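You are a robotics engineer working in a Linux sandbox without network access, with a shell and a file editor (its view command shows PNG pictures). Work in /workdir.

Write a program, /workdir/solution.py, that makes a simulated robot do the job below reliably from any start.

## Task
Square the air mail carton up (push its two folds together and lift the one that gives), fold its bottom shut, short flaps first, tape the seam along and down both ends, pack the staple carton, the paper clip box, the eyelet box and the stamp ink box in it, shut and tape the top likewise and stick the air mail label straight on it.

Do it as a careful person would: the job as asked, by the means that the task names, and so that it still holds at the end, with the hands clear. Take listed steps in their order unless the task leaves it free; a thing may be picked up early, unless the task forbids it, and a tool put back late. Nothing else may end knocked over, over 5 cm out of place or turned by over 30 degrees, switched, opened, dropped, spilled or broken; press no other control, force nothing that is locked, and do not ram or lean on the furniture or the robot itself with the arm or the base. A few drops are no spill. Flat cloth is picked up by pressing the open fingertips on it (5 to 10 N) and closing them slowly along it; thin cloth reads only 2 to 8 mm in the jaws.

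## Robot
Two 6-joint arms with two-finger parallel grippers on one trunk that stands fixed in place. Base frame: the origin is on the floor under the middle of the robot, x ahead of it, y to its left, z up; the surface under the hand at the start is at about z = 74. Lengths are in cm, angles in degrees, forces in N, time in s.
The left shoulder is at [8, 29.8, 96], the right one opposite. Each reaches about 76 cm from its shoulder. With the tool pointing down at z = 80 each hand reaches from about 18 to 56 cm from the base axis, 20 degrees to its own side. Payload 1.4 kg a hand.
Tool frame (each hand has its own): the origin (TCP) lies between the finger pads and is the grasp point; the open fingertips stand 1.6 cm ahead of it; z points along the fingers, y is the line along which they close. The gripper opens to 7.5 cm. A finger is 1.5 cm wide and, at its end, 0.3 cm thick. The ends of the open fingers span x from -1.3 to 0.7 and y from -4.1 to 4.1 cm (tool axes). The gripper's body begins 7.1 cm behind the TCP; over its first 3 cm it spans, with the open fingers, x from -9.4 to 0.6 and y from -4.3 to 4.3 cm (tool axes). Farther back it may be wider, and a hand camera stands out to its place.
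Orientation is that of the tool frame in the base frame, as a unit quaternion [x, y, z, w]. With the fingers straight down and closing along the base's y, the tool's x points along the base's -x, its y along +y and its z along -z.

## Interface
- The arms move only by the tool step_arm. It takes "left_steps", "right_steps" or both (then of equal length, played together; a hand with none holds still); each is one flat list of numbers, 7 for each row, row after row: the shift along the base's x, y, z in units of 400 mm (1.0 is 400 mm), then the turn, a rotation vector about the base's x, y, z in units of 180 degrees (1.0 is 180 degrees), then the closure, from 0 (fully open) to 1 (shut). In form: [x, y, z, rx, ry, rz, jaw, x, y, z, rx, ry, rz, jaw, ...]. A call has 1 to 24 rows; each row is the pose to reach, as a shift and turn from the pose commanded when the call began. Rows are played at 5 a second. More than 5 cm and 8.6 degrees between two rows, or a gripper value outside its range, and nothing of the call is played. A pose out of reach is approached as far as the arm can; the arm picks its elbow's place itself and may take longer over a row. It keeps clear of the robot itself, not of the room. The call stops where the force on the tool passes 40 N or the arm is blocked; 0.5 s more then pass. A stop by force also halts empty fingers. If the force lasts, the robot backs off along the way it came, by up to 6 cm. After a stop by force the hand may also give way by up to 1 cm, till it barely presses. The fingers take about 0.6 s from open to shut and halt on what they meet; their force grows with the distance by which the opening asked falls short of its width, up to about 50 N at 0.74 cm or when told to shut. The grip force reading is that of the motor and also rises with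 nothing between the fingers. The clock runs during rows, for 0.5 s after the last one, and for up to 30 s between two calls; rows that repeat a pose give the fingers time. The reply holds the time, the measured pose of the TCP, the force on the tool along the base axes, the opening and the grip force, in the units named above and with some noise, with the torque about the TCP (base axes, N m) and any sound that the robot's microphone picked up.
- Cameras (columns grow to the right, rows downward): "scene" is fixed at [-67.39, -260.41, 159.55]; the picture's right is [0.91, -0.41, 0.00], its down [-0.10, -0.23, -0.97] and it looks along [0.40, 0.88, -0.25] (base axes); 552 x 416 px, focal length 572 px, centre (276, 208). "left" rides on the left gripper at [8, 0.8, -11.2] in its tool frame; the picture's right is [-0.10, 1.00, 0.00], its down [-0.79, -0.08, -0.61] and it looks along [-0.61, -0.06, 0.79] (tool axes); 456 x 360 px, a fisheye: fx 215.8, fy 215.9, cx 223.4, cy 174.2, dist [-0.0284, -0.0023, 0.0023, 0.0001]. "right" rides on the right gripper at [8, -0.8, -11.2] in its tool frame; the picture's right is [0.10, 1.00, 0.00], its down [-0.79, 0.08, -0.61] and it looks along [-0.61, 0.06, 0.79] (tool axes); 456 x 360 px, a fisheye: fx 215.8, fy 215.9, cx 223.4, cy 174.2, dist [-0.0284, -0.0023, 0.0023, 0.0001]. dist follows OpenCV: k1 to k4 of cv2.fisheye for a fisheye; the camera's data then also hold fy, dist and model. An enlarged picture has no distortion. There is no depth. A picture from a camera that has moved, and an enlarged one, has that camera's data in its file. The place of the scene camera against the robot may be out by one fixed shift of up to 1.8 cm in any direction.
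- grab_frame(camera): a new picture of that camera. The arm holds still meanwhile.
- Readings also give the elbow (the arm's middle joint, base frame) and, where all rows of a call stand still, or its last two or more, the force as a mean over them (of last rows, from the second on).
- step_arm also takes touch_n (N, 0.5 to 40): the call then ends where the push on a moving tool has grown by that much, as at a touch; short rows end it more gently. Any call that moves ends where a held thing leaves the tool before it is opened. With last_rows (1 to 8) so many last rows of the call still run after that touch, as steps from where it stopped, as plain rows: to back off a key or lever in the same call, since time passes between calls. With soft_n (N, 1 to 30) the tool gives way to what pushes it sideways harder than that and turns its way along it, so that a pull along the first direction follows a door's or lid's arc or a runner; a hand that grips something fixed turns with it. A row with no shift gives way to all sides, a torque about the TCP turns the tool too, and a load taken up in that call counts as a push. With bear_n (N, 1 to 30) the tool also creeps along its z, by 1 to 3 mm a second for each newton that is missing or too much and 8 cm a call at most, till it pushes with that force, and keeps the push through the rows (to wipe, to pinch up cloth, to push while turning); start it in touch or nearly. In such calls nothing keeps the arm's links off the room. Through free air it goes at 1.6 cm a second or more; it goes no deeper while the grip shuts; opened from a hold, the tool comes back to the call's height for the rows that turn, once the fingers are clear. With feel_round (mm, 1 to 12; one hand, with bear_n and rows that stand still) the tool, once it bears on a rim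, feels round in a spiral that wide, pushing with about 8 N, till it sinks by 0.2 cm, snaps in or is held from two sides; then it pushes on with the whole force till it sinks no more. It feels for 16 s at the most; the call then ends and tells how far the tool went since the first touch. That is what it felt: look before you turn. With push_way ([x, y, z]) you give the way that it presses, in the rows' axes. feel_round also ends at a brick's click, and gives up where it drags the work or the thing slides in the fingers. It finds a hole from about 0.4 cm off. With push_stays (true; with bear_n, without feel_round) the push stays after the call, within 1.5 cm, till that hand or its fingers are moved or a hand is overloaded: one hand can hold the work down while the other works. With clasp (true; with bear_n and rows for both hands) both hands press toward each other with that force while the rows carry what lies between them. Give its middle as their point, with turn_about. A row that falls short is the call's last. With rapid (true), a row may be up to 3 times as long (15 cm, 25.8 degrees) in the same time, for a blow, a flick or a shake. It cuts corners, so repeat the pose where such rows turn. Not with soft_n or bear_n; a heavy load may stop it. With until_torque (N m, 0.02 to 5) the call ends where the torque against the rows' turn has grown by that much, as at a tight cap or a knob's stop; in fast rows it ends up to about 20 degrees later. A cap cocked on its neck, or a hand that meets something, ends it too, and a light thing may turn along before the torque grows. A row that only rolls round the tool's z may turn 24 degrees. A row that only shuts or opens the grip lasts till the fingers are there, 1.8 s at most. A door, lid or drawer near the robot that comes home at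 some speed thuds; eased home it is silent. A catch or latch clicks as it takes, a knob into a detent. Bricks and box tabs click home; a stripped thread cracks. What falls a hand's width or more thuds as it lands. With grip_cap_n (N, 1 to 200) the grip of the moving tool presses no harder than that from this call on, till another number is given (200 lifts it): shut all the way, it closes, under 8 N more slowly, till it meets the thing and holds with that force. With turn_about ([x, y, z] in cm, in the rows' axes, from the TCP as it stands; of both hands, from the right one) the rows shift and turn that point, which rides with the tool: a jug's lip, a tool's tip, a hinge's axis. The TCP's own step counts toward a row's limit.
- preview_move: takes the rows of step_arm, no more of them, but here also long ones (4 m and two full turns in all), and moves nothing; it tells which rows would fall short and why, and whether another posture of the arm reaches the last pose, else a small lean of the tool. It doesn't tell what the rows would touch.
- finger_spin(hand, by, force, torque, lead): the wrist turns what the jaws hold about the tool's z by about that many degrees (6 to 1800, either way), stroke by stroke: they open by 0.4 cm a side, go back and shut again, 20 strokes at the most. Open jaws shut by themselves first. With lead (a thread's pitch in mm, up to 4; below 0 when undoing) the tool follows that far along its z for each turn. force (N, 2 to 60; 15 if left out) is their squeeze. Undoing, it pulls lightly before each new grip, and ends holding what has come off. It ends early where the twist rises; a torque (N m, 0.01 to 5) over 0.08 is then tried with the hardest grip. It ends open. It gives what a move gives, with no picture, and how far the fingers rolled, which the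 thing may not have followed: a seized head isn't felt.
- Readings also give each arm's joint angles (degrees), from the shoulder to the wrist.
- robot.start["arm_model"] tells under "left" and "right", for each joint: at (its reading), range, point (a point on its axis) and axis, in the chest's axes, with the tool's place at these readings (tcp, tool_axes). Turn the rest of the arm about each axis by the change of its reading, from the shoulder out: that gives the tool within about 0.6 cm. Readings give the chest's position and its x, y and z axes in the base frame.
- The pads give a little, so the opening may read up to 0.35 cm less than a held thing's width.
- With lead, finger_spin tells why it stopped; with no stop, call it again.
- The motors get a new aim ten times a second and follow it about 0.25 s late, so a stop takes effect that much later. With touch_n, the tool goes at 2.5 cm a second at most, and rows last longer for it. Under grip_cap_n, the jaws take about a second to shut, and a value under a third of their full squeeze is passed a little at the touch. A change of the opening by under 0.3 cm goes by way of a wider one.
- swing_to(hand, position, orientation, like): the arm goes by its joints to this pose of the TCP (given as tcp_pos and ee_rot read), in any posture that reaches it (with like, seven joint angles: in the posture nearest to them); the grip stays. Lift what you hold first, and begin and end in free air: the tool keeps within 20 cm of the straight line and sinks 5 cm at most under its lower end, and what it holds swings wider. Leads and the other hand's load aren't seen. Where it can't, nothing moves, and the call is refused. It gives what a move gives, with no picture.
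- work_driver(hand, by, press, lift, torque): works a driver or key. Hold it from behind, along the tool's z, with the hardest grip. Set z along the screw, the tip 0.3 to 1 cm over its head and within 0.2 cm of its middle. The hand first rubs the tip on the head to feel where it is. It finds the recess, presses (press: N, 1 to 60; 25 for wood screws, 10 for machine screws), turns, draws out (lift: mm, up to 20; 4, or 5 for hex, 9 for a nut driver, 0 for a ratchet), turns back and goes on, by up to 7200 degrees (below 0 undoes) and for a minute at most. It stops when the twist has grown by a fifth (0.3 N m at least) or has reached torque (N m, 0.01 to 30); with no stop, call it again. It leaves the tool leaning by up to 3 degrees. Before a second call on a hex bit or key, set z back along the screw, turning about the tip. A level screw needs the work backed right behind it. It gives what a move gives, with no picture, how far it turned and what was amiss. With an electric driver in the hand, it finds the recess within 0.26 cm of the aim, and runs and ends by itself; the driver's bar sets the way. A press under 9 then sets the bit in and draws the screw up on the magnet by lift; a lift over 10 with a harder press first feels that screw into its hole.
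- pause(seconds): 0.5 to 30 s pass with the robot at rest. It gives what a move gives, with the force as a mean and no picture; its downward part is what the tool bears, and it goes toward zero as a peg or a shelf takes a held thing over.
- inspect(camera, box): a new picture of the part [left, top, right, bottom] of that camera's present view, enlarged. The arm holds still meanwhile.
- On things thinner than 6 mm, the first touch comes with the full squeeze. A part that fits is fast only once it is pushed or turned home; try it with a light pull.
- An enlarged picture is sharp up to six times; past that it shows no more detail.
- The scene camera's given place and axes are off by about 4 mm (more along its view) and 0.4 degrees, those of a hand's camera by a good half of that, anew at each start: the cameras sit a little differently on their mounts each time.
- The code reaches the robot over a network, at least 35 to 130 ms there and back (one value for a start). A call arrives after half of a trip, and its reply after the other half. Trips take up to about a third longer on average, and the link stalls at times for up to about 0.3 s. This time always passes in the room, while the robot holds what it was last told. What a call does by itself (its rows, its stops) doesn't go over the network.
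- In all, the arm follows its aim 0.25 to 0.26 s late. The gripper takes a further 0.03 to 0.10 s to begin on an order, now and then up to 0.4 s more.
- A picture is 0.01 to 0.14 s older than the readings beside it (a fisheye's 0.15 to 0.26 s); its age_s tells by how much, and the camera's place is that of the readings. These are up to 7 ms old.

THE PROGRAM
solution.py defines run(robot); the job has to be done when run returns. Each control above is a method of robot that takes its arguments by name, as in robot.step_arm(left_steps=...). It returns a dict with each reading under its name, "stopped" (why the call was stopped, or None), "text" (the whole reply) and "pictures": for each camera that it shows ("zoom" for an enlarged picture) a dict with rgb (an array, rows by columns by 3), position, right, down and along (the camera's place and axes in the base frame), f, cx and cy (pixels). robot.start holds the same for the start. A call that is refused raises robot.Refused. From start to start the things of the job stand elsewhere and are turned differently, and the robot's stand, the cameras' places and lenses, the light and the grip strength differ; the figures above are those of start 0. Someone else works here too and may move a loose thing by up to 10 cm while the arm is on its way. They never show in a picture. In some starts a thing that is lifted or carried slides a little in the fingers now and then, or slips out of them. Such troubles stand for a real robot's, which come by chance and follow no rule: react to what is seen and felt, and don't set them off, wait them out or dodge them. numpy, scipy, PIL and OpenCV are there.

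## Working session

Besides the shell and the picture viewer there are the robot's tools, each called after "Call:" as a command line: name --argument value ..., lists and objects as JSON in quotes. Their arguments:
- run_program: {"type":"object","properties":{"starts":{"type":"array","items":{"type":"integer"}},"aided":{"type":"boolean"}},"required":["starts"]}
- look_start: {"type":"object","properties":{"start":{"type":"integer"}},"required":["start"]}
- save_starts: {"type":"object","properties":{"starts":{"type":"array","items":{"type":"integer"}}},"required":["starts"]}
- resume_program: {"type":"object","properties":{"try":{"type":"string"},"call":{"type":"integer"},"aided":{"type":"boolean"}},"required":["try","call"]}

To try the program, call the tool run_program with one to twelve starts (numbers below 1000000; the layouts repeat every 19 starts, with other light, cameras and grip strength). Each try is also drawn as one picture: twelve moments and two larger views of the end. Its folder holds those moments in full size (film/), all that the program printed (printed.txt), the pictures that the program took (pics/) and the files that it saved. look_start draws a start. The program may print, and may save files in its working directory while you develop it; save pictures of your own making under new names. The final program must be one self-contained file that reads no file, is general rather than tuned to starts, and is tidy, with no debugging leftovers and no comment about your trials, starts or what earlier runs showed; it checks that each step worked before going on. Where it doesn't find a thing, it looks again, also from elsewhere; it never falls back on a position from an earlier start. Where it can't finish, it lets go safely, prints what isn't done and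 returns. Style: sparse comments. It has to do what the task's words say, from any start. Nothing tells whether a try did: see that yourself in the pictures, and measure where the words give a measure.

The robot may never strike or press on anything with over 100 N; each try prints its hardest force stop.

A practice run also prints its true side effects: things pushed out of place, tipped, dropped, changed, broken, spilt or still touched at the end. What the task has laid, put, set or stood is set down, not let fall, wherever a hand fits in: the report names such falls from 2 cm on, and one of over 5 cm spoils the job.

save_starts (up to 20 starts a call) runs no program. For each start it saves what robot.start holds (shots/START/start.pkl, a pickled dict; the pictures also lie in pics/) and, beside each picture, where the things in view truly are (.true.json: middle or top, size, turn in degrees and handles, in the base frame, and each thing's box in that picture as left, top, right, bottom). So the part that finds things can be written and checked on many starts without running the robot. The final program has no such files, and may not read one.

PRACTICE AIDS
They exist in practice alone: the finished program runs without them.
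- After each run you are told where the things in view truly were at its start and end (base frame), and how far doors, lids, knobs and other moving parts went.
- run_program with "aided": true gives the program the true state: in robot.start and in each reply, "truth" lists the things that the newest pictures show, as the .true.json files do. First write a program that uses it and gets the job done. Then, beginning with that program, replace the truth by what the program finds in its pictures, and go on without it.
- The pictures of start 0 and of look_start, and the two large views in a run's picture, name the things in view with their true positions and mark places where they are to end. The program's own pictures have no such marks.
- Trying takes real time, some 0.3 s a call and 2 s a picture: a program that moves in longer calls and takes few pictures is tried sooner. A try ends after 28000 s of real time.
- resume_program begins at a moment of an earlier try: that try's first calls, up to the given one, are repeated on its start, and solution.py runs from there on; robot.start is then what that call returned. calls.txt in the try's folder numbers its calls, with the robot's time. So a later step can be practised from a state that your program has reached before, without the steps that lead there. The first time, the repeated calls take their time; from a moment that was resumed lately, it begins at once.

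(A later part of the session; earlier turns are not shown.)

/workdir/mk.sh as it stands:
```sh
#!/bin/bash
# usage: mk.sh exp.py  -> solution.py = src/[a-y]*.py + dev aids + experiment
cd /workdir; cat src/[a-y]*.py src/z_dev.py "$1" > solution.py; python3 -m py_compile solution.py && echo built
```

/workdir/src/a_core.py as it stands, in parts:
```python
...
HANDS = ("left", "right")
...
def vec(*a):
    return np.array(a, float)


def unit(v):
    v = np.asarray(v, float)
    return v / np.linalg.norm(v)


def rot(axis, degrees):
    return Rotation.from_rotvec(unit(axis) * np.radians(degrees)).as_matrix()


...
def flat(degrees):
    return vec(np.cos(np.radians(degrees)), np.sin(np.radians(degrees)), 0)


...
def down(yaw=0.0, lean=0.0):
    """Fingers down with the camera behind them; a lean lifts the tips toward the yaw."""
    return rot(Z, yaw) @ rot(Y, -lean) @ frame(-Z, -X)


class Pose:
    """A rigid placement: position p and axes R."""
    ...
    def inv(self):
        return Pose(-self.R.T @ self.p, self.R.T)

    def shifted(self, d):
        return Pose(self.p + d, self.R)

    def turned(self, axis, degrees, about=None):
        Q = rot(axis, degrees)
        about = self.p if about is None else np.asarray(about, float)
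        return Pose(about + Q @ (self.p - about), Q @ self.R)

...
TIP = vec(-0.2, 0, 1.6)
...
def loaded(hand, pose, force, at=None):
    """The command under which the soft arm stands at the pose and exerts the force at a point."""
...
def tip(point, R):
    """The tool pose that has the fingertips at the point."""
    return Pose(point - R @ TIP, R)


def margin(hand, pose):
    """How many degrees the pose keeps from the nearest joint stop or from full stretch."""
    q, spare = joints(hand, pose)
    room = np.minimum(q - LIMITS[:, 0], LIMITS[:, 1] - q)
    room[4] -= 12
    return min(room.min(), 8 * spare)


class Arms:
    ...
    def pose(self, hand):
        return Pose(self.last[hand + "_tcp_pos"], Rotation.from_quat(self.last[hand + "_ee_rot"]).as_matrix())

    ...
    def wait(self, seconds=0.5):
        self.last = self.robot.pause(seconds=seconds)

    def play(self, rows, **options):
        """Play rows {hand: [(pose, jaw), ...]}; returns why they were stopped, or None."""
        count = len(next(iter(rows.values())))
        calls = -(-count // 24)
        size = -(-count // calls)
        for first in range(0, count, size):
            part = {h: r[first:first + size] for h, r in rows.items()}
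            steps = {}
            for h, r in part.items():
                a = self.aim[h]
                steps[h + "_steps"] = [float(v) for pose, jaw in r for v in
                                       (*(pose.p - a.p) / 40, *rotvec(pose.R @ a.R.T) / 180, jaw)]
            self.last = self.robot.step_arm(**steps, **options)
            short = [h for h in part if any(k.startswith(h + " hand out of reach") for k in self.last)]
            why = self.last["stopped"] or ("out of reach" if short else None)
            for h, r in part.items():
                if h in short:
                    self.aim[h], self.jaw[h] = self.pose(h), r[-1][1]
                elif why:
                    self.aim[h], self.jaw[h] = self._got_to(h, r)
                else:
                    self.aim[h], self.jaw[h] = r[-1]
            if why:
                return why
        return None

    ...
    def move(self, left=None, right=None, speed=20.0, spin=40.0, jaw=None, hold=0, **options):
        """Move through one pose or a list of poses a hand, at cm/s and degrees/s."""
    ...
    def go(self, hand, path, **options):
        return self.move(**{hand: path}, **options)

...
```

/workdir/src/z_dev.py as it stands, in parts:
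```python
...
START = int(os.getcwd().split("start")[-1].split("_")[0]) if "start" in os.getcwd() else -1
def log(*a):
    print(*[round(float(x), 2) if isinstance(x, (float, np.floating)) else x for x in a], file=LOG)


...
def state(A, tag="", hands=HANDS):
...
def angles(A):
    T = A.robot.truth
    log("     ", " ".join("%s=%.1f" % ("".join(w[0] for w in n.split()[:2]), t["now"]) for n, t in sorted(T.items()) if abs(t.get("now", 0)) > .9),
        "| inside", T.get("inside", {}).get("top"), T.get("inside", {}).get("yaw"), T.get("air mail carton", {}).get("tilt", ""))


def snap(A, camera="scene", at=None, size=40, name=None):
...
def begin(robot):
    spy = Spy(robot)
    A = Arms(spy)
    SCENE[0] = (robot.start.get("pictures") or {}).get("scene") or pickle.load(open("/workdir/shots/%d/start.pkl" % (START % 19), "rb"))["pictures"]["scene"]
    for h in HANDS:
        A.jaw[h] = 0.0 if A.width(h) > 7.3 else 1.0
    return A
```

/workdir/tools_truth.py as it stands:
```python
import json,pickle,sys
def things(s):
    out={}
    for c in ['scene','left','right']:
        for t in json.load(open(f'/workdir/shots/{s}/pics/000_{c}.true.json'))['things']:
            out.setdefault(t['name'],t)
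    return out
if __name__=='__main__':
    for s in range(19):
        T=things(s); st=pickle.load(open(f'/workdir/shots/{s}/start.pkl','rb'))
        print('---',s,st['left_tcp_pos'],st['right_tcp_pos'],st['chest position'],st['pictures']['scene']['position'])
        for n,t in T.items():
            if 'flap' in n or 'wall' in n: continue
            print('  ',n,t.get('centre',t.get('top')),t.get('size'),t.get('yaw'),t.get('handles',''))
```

View /workdir/pics/m.png

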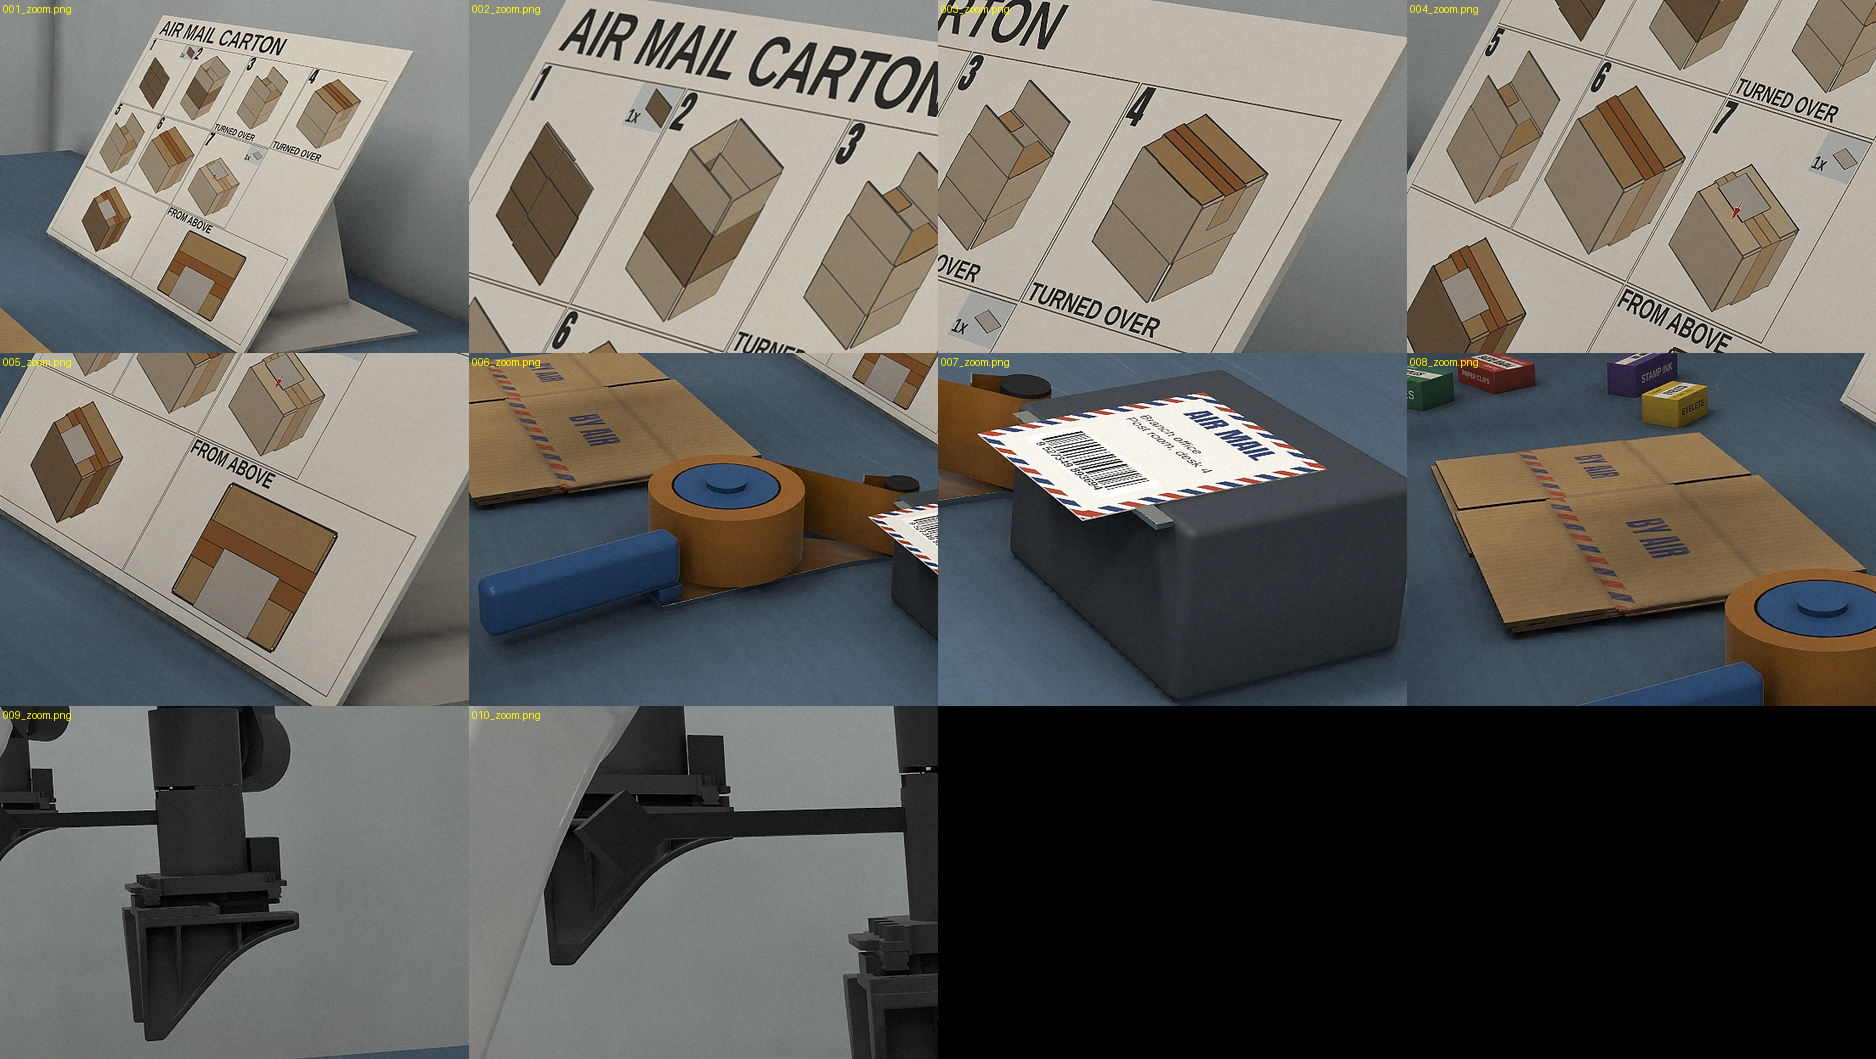

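```bash
cd /workdir && cat > dev/gun_geo.py <<'E'
import pickle,numpy as np,cv2,json,glob
np.set_printoptions(precision=2,suppress=True)
for n in ['top','mid','fromright','fromleft','fromleftlow']:
    d=pickle.load(open(f'runs/006_start4/v_{n}.pkl','rb'))
    print(n,type(d), d.keys() if isinstance(d,dict) else len(d))
    if isinstance(d,dict):
        for k,v in d.items():
            if k!='rgb': print('  ',k,v if not isinstance(v,dict) else v.keys())
E
python3 dev/gun_geo.py | cut -c1-200 | head -40; grep -n -i gun runs/006_start4/printed.txt runs/006_start4/log.txt | cut -c1-400; sed -n '/^def run/,$p' runs/006_start4/solution.py | head -30; python3 -c "
from tools_truth import things
for s in (0,12): print(things(s)['blue tape gun'])"
```

```text
top <class 'tuple'> 2
mid <class 'tuple'> 2
fromright <class 'tuple'> 2
fromleft <class 'tuple'> 2
fromleftlow <class 'tuple'> 2
def run(robot):
    A = begin(robot)
    if START == 4:
        def view(campos, target, name, half=60, off=20):
            d = unit(target - campos)
            lean = np.degrees(np.arctan2(np.hypot(d[0], d[1]), -d[2]))
            R = down(heading(d), lean - off)
            P = Pose(campos - R @ vec(8, -.8, -11.2), R)
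            log(name, margin("right", P), P.p)
            if margin("right", P) < 2: return
            A.move(right=P, hold=1); state(A, name, ["right"])
            v = max(half, int(174 - 216*np.radians(37.7-off)))
            r = A.robot.inspect(camera="right", box=[223-half*4//3, v-half, 223+half*4//3, v+half])["pictures"]["zoom"]
            cv2.imwrite("s_%03d_%sz.png" % (A.robot.n, name), r["rgb"][:, :, ::-1])
            pickle.dump((r, A.robot.truth), open("v_%s.pkl" % name, "wb"))
        A.move(left=A.aim["left"].shifted(vec(5,0,0)))
        view(vec(36,-22,108), vec(41,-22,77), "top", 90, 5)
        view(vec(48,-18,101), vec(51,-18,77), "head", 55, 0)
        view(vec(34,-22,99), vec(38,-22,77), "mid", 70, 10)
        view(vec(48,-36,98), vec(51,-18,77), "fromright", 45)
        A.move(right=Pose((40,-15,100), down()))
        view(vec(43,-4,97), vec(50,-18,77), "fromleft", 45)
        view(vec(43,0,90), vec(50,-18,77), "fromleftlow", 45, 15)
        # left camera from the side
        A.move(right=Pose((25,-40,98), down()))
        for i,(cp,yaw,lean) in enumerate([(vec(52,2,90),-90,40),(vec(58,-2,92),-105,25)]):
            R = down(yaw, lean); P = Pose(cp - R @ vec(8, .8, -11.2), R); log(margin("left", P))
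            if margin("left", P) > 2:
                A.move(left=[Pose((35,20,98),down(-30,10)),P]); 
                r = A.robot.inspect(camera="left", box=[163,45,283,135])["pictures"]["zoom"]
{'name': 'blue tape gun', 'centre': [50.5, -36.3, 76.9], 'size': [30.7, 12.5, 5.8], 'yaw': 1.0, 'tilt': 0, 'foot_top_z': [74.0, 79.8], 'handles': [[41.1, -38.1, 76.9]], 'box': [283, 232, 346, 252]}
{'name': 'blue tape gun', 'centre': [39.9, -26.6, 76.9], 'size': [30.7, 12.5, 5.8], 'yaw': 10.0, 'tilt': 0, 'foot_top_z': [74.0, 79.8], 'handles': [[31.0, -29.9, 76.9]], 'box': [268, 259, 442, 358]}
```

```bash
cd /workdir && cat > dev/gun_geo.py <<'E'
import pickle,numpy as np,cv2,json,glob
np.set_printoptions(precision=2,suppress=True)
def ortho(pic,z,x0,x1,y0,y1,s=25):
    xs,ys=np.meshgrid(np.arange(x0,x1,1/s),np.arange(y1,y0,-1/s))
    P=np.stack([xs,ys,np.full_like(xs,z)],-1)-pic['position']
    d=P@np.array(pic['along'])
    u=pic['cx']+pic['f']*(P@np.array(pic['right']))/d; v=pic['cy']+pic['f']*(P@np.array(pic['down']))/d
    im=cv2.remap(pic['rgb'],u.astype('f4'),v.astype('f4'),cv2.INTER_CUBIC)[:,:,::-1].copy()
    for x in range(x0,x1,2):
        cv2.line(im,((x-x0)*s,0),((x-x0)*s,8),(0,255,255)); cv2.putText(im,str(x),((x-x0)*s,20),0,.35,(0,255,255))
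    for y in range(y0,y1,2):
        cv2.line(im,(0,(y1-y)*s),(8,(y1-y)*s),(0,255,255)); cv2.putText(im,str(y),(10,(y1-y)*s+4),0,.35,(0,255,255))
    return im
ims=[]
for n,z in [('top',79.3),('top',74.3),('fromright',79.3),('fromleft',79.3)]:
    pic,T=pickle.load(open(f'runs/006_start4/v_{n}.pkl','rb'))
    print(n,pic['position'],pic['f'],T.get('blue tape gun'))
    ims.append(ortho(pic,z,22,62,-30,-10,20))
cv2.imwrite('pics/m.png',np.vstack([np.hstack(ims[:2]),np.hstack(ims[2:])]))
E
python3 dev/gun_geo.py
```

```text
top [ 35.75 -21.68 108.39] 252.9 {'name': 'blue tape gun', 'centre': [39.9, -21.6, 76.9], 'size': [30.7, 12.5, 5.8], 'yaw': 10.0, 'tilt': 0, 'foot_top_z': [74.0, 79.8], 'handles': [[31.0, -24.9, 76.9]]}
top [ 35.75 -21.68 108.39] 252.9 {'name': 'blue tape gun', 'centre': [39.9, -21.6, 76.9], 'size': [30.7, 12.5, 5.8], 'yaw': 10.0, 'tilt': 0, 'foot_top_z': [74.0, 79.8], 'handles': [[31.0, -24.9, 76.9]]}
fromright [ 47.77 -35.77  98.31] 713.6 {'name': 'blue tape gun', 'centre': [39.9, -21.6, 76.9], 'size': [30.7, 12.5, 5.8], 'yaw': 10.0, 'tilt': 0, 'foot_top_z': [74.0, 79.8], 'handles': [[31.0, -24.9, 76.9]]}
fromleft [43.05 -4.1  97.49] 713.6 {'name': 'blue tape gun', 'centre': [39.9, -21.6, 76.9], 'size': [30.7, 12.5, 5.8], 'yaw': 10.0, 'tilt': 0, 'foot_top_z': [74.0, 79.8], 'handles': [[31.0, -24.9, 76.9]]}
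```

View /workdir/pics/m.png

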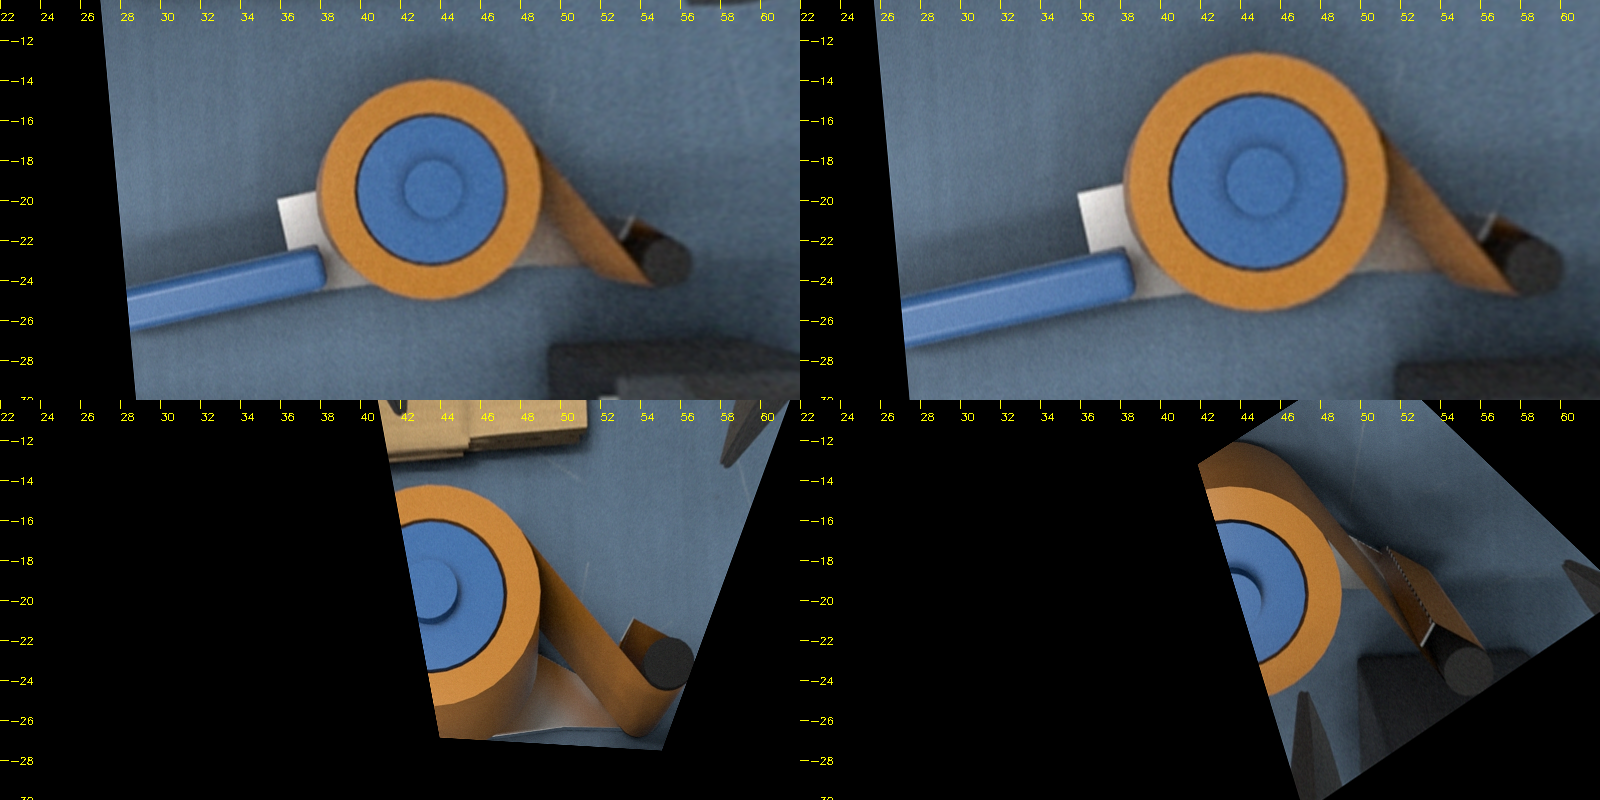

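```bash
cd /workdir && cat runs/*/log.txt | grep -E "^\s+\[" | sed 's/^ *\[[0-9]* //; s/[0-9.-]\+/N/g' | sort | uniq -c | sort -rn | head -20; sed -n 1,12p runs/008_start42/calls.txt | cut -c1-200; cat runs/008_start42/printed.txt | head; grep -h -i "touch" runs/*/calls.txt | head -2 | cut -c1-300
```

```text
      6 step_arm] right hand out of reach, approached as far as the arm can: row N (row N: joint N at its end (N is at the shoulder); short by N cm and N degrees)
      4 step_arm] STOP stopped in row N (right hand): the arm was blocked (hand on something outside); the commanded pose is now the measured one
      3 step_arm] stops so far: N, the hardest at N N
      3 step_arm] STOP stopped in row N (right hand): the force on the tool changed by as much as was asked; the commanded pose now lies on the row's line, as far along as t
      3 step_arm] STOP stopped in row N (left hand): the force on the tool changed by as much as was asked; the commanded pose now lies on the row's line, as far along as t
      2 step_arm] STOP stopped in row N (right hand): the force on the tool changed by as much as was asked; the commanded pose now lies on the row's line, as far along as 
      2 step_arm] STOP stopped in row N (left hand): the force on the tool passed its limit at N N (the readings are from after the stop); the commanded pose is now the mea
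      1 step_arm] right hand out of reach, approached as far as the arm can: row N (row N: the arm can't take that pose from this posture; short by N cm and N degrees)
      1 step_arm] left hand out of reach, approached as far as the arm can: row N (row N: joint N at its end (N is at the shoulder); short by N cm and N degrees)
      1 pause] stops so far: N, the hardest at N N
1 1.6 s step_arm
2 2.9 s step_arm
3 5.4 s step_arm
4 6.3 s step_arm
5 8.3 s step_arm
6 8.4 s inspect
7 10.1 s step_arm
8 12.6 s step_arm
9 13.5 s step_arm
10 15.5 s step_arm
11 16.4 s step_arm
12 18.2 s step_arm
```

```bash
cd /workdir && python3 - <<'E'
import re
s=open('src/a_core.py').read()
s=s.replace("""                if h in short:
                    self.aim[h], self.jaw[h] = self.pose(h), r[-1][1]
""","""                if h in short or "the measured one" in (why or ""):
                    self.aim[h], self.jaw[h] = self.pose(h), r[-1][1]
""")
open('src/a_core.py','w').write(s)
E
cat > dev/gun_search.py <<'E'
import sys; sys.path.insert(0,'src')
from a_core import *
import itertools
# gun frame: u toward roller, v roll side, w roller axis
def grip(lean,rev):
    R = down(180,-lean) if rev else down(0,lean)
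    return Pose((-20.5,3.3,-0.5),R)
def gun(p,t,th):
    h = np.cos(np.radians(th))*Z+np.sin(np.radians(th))*t
    u=-h; w=np.cross(-t,-Z)*-1
    v=-(np.cos(np.radians(th))*t-np.sin(np.radians(th))*Z)
    return Pose(p,np.column_stack([u,v,np.cross(u,v)]))
def path(c,hd,top):
    t=flat(hd); c=vec(*c,top)
    return [gun(c-12*t-5*Z,t,-10),gun(c-11*t+Z,t,0),gun(c-5*t+1.3*Z,t,25),gun(c+3*t+1.3*Z,t,50),gun(c+11*t+Z,t,65),gun(c+12*t-5*Z,t,70),gun(c+12*t-5*Z,t,20)]
res=[]
for hand in ['right']:
  for rev in (0,1):
    for lean in (0,15,30,45,60):
        g=grip(lean,rev); best=[]
        for cx in range(30,52,5):
            for cy in range(-15,21,5):
                for hd in range(-180,180,15):
                    m=[min(margin(hand,P@g) for P in path((cx,cy),hd,top)) for top in (84.5,91.5)]
                    best.append((round(min(m),1),cx,cy,hd,round(m[0]),round(m[1])))
        best.sort(reverse=True)
        print(hand,'rev',rev,'lean',lean,sum(b[0]>3 for b in best),best[:5])
E
python3 dev/gun_search.py; python3 -c "
import pickle
s=pickle.load(open('shots/4/start.pkl','rb'))
for j in s['arm_model']['right']['joints'] if 'joints' in s['arm_model']['right'] else s['arm_model']['right'].items(): print(j)"
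```

```text
right rev 0 lean 0 0 [(np.float64(-62.0), 50, 20, 165, -62, -62), (np.float64(-62.0), 50, 20, 150, -62, -62), (np.float64(-62.0), 50, 20, 135, -62, -62), (np.float64(-62.0), 50, 20, 120, -62, -62), (np.float64(-62.0), 50, 15, 165, -62, -62)]
right rev 0 lean 15 0 [(np.float64(-31.7), 30, -15, 165, -32, -32), (np.float64(-32.0), 50, -5, 165, -32, -31), (np.float64(-32.3), 30, -15, -180, -17, -32), (np.float64(-32.4), 45, 5, -180, -30, -32), (np.float64(-32.6), 40, -15, -180, -19, -33)]
right rev 0 lean 30 0 [(np.float64(-26.3), 45, -5, 165, -26, -26), (np.float64(-27.6), 50, -15, 150, -28, -28), (np.float64(-27.9), 30, -5, -180, -28, -28), (np.float64(-28.7), 30, -15, -180, -26, -29), (np.float64(-28.9), 30, -10, -180, -29, -29)]
right rev 0 lean 45 0 [(np.float64(-18.7), 30, -10, -180, -19, -19), (np.float64(-24.2), 35, -15, 165, -24, -24), (np.float64(-28.6), 35, 0, -180, -26, -29), (np.float64(-29.5), 30, -15, -180, -29, -29), (np.float64(-29.7), 30, -5, -165, -24, -30)]
right rev 0 lean 60 0 [(np.float64(-35.0), 30, -15, -165, -26, -35), (np.float64(-40.1), 30, -5, -180, -40, -40), (np.float64(-40.7), 30, -10, -165, -25, -41), (np.float64(-41.3), 30, 0, -180, -41, -41), (np.float64(-42.1), 35, -15, 165, -42, -42)]
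right rev 1 lean 0 95 [(np.float64(36.7), 35, 20, 150, 37, 37), (np.float64(36.4), 50, 10, 135, 36, 40), (np.float64(35.9), 40, 20, 150, 36, 42), (np.float64(34.6), 45, 10, 135, 35, 35), (np.float64(31.5), 30, 20, 150, 32, 32)]
right rev 1 lean 15 85 [(np.float64(27.3), 30, 20, 165, 27, 27), (np.float64(26.2), 50, -5, 135, 26, 26), (np.float64(25.7), 35, 15, 165, 26, 30), (np.float64(25.6), 45, 10, 150, 31, 26), (np.float64(25.4), 50, 0, 135, 25, 25)]
right rev 1 lean 30 26 [(np.float64(9.8), 40, 5, 150, 10, 10), (np.float64(9.3), 30, 15, 165, 11, 9), (np.float64(9.0), 35, 0, 165, 9, 9), (np.float64(8.8), 40, 0, 150, 9, 9), (np.float64(8.8), 30, 10, 165, 9, 9)]
right rev 1 lean 45 0 [(np.float64(0.6), 30, -5, 165, 1, 1), (np.float64(0.5), 35, -10, 150, 1, 1), (np.float64(0.2), 40, -15, 135, 0, 0), (np.float64(0.2), 35, -15, 150, 2, 0), (np.float64(0.1), 45, -15, 120, 0, 0)]
right rev 1 lean 60 0 [(np.float64(-20.1), 30, -10, 165, -3, -20), (np.float64(-21.5), 35, -10, 150, -5, -22), (np.float64(-22.6), 35, -15, 150, -2, -23), (np.float64(-23.7), 40, -15, 135, -10, -24), (np.float64(-24.3), 30, -15, 165, -6, -24)]
('at', [54.24, 36.98, 0.0, 60.59, 81.86, 90.28, 53.89])
('range', [[-148.0, 173.0], [-88.0, 118.0], [0.0, 0.0], [2.0, 175.0], [-88.0, 88.0], [2.0, 178.0], [-118.0, 118.0]])
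('point', [[6.0, -30.0, -4.09], [7.17, -28.38, 0.0], [7.17, -28.38, 0.0], [16.45, -15.49, 21.09], [31.1, 4.86, 23.81], [33.46, 8.12, 16.45], [31.18, 4.94, 12.88]])
('axis', [[0.0, 0.0, 1.0], [-0.8114, 0.5844, 0.0], [0.0, 0.0, 0.0], [-0.8114, 0.5844, 0.0], [-0.8114, 0.5844, 0.0], [-0.5844, -0.8114, -0.0099], [0.0097, 0.0052, -0.9999]])
('slides', [False, False, False, False, False, False, False])
('tcp', [26.91, 4.98, -0.26])
('tool_axes', [[-0.9999, -0.006, -0.0098], [-0.006, 1.0, 0.0052], [0.0097, 0.0052, -0.9999]])
```

```bash
cd /workdir && cat > dev/e6.py <<'E'
def jaw_for(width):
    return 1 - width / 7.5

def settle(A, hand, P, n=2):
    for i in range(n):
        A.aim[hand] = A.pose(hand)
        A.go(hand, P, speed=6, hold=1)

def gun_truth(A):
    t = A.robot.truth["blue tape gun"]
    R = rot(Z, t["yaw"])
    return Pose(vec(*t["centre"]) + R @ vec(14.1, -5.0, 0), R)

def gun_at(p, hd, th):
    t = flat(hd)
    u = -(np.cos(np.radians(th)) * Z + np.sin(np.radians(th)) * t)
    v = -(np.cos(np.radians(th)) * t - np.sin(np.radians(th)) * Z)
    return Pose(p, np.column_stack([u, v, np.cross(u, v)]))

def carton_exp(A, k):
    g = [.7, .4, 1.0][k]
    RL, RR = rot(X, -40) @ down(0), rot(X, 40) @ down(0)
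    A.move(left=tip(vec(36,36,88), RL), right=tip(vec(40,-9.5,88), down()), jaw=1)
    A.go("right", tip(vec(40,-9.5,77), down()))
    A.go("right", A.aim["right"].shifted(-5*Z), touch_n=4, speed=2.5)
    A.go("right", A.aim["right"].shifted(.5*Z))
    A.go("right", A.aim["right"].shifted(7*Y), speed=5); snap(A, at=(40,13,80), size=50)
    y0 = A.robot.truth["inside"]["top"][1] - 17
    A.move(left=tip(vec(40,29+y0,77), RL), right=tip(vec(40,-9.5+y0,77.5), RR), jaw={"right": jaw_for(g)})
    P = {}
    for h in HANDS:
        A.go(h, A.aim[h].shifted(-5*Z), touch_n=4, speed=2.5); state(A, "table", [h])
        P[h] = Pose(A.pose(h).p, RL if h == "left" else RR)
        A.go(h, A.aim[h].shifted(.3*Z))
    c = vec(40,13,80)
    P["left"].p[0] = P["right"].p[0] = 40
    P["left"] = P["left"].shifted(-1.5*Y)
    P["right"] = P["right"].shifted(2.0*Y)
    def cmd(h, F):
        return loaded(h, P[h], F, P[h] @ TIP)
    A.move(left=cmd("left", vec(0,-2,-3)), right=cmd("right", vec(0,2,-2)), speed=2.5, hold=2)
    A.move(left=cmd("left", vec(0,-7,-5)), right=cmd("right", vec(0,10,-1)), speed=4, hold=2)
    state(A, "pre"); angles(A); snap(A, at=(40,y0-7,76), size=14, name="pre")
    L = vec(40, A.robot.truth["inside"]["top"][1] + 10.5, 74.4)
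    hinge = L - 21*Y
    def corner(a):
        return hinge + 14.2*vec(0,-np.cos(np.radians(a)), np.sin(np.radians(a)))
    off = A.pose("right").p - corner(2); off[0] = 0
    P["left"] = Pose(A.pose("left").p, RL)
    log("off", off)
    def push(a, F, **o):
        C = corner(a)
        u = unit(L - C)
        if a > 100: u = unit(vec(0,.35,-1))
        return loaded("right", Pose(C + off, RR), F*u, C)
    for a, F in ((8,13),(14,15),(20,15),(26,15),(35,14)):
        A.move(left=cmd("left", vec(0,-F*.7,-7)), right=push(a, F), speed=4, hold=1); state(A, "a%d" % a); angles(A)
    snap(A, at=c, size=50, name="a35")
    if A.robot.truth["left wall"]["now"] < 12:
        for F in (20, 25):
            A.move(left=cmd("left", vec(0,-F*.7,-9)), right=push(35, F), speed=4, hold=3); state(A, "F%d" % F); angles(A)
    if A.robot.truth["left wall"]["now"] < 12: return
    off = -RR @ vec(0, 0, .8) 
    A.move(left=cmd("left", vec(0,-6,-6)), right=push(45, 11), speed=4, jaw={"right": jaw_for(2.0)}, hold=1); state(A, "fork"); angles(A)
    for a in (60, 75, 90, 98):
        A.move(left=cmd("left", vec(0,-4,-5)), right=push(a, 7), speed=5, hold=1); state(A, "a%d" % a); angles(A)
    snap(A, at=c, size=50, name="a98")
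    A.go("right", push(102, 9), speed=4)
    A.go("left", [A.aim["left"].shifted(vec(0,5,1)), A.aim["left"].shifted(vec(0,14,12))]); state(A, "left off"); angles(A)
    a0 = 102
    for top in (120, 135, 150):
        A.go("right", [push(a, 8) for a in np.linspace(a0, top, 6)], speed=5, hold=2); state(A, "top%d" % top, ["right"]); angles(A)
        if top == 135: snap(A, at=c, size=50, name="a135")
        back = top - 55
        A.go("right", [push(a, 0) for a in np.linspace(top, back, 6)], speed=5)
        A.go("right", A.aim["right"].shifted(-RR[:, 2]*4), hold=2); angles(A)
        A.wait(4); angles(A)
        a0 = A.robot.truth["left wall"]["now"]
        L = vec(40, A.robot.truth["inside"]["top"][1] + 10.5, 74.4); hinge = L - 21*Y
        if a0 < 80:
            A.go("left", [P["left"].shifted(vec(0,4,2)), cmd("left", vec(0,0,-4))])
        A.go("right", [push(a0, 0).shifted(-RR[:, 2]*3), push(a0, 2)] + [push(a, 6) for a in np.linspace(a0, max(a0, 100), 4)] + [push(max(a0, 102), 9)], speed=6)
        if a0 < 80:
            A.go("left", [A.aim["left"].shifted(vec(0,5,1)), A.aim["left"].shifted(vec(0,14,12))])
        a0 = max(a0, 102)

def gun_exp(A, k):
    G = gun_truth(A)
    fwd, rev = Pose((-23, 3.3, -.5), down(0)), Pose((-19.3, 3.3, -.5), down(180))
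    A.go("right", (G @ fwd).shifted(10*Z), jaw=jaw_for(5.5)); settle(A, "right", (G @ fwd).shifted(8*Z), 1)
    A.go("right", G @ fwd, speed=8, hold=1); state(A, "at", ["right"])
    A.grip("right", 1); state(A, "gripped", ["right"])
    A.go("right", A.aim["right"].shifted(5*Z), speed=8, hold=2); state(A, "lifted", ["right"]); snap(A, at=G.p - 12*X, size=40, name="lift"); log(A.robot.truth["blue tape gun"])
    H = Pose((27,-21,76.4), down(-60))
    A.go("right", H.shifted(5*Z)); A.go("right", H, speed=5, hold=1); state(A, "down", ["right"])
    A.grip("right", jaw_for(5.5)); A.go("right", A.aim["right"].shifted(12*Z)); snap(A); log(A.robot.truth["blue tape gun"])
    G = gun_truth(A); log(margin("right", G @ rev))
    a = A.aim["right"]
    A.go("right", [a.turned(Z, 60), a.turned(Z, 120), (G @ rev).shifted(10*Z)], spin=42); settle(A, "right", (G @ rev).shifted(8*Z), 1)
    A.go("right", G @ rev, speed=8, hold=1); A.grip("right", 1); state(A, "gripped", ["right"]); snap(A); log(A.robot.truth["blue tape gun"])
    A.go("right", A.aim["right"].shifted(12*Z), speed=8, hold=2); state(A, "lifted", ["right"]); snap(A, at=G.p, size=50, name="lift2"); log(A.robot.truth["blue tape gun"])
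    hd = 150; t = flat(hd); th = [0, 0, 30][k]
    S = vec(48, -3, 76.5)
    A.go("right", [Pose((32,-20,98), A.aim["right"].R), gun_at(S + 5*Z, hd, th) @ rev], speed=12); 
    settle(A, "right", gun_at(S + 3*Z, hd, th) @ rev); state(A, "over", ["right"])
    snap(A, at=S + 10*Z, size=50, name="over"); log(A.robot.truth["blue tape gun"])
    A.go("left", tip(vec(38,22,82), down()), jaw=1); A.go("left", loaded("left", tip(vec(38,22,75.1), down()), -15*Z), speed=5)
    A.go("right", A.aim["right"].shifted(-7*Z), touch_n=4, speed=2.5); state(A, "touch", ["right"])
    A.go("right", A.aim["right"].shifted(-[.3, 1, .6][k]*Z), speed=2.5, hold=2); state(A, "press", ["right"])
    c = S + 6*t + 2*Z
    snap(A, at=c, size=24, name="press")
    for i in range(4):
        A.go("right", A.aim["right"].shifted(3.5*t), speed=4, hold=2); state(A, "run", ["right"])
    snap(A, at=c, size=24, name="run"); log(sorted(A.robot.truth))
    for n, v in A.robot.truth.items():
        if "tape" in n: log(v)
    r = (A.aim["right"] @ rev.inv()).p
    if k == 0:
        for i in range(4):
            r = r + 2*Z; A.go("right", gun_at(r, hd, th) @ rev, speed=4, hold=2); state(A, "up", ["right"])
        snap(A, at=c + 4*t + 3*Z, size=24, name="up")
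    if k == 2:
        r = r + 4*Z + 3*t; A.go("right", gun_at(r, hd, th) @ rev, speed=4, hold=2); state(A, "up", ["right"])
    for a in (-20, -35, -50, -65, -80) if k else (-30, -60, -80, -100):
        if k == 1 and a < -35: r = r + 1.5*Z + 1.5*t
        if k == 2 and a < -35: r = r + 1*Z + 1.5*t
        A.go("right", gun_at(r, hd, a) @ rev, speed=8, spin=20, hold=2); state(A, "th%d" % a, ["right"])
        snap(A, at=c + 6*t + 3*Z, size=30, name="th%d" % -a)
    A.go("right", A.aim["right"].shifted(6*Z + 3*t), speed=6, hold=2); state(A, "away", ["right"]); snap(A, at=c + 4*t + 3*Z, size=40, name="away")

def run(robot):
    A = begin(robot)
    k = START // 19
    if k < 3: carton_exp(A, k)
    else: gun_exp(A, k - 3)
E
./mk.sh dev/e6.py
```

```text
built
```

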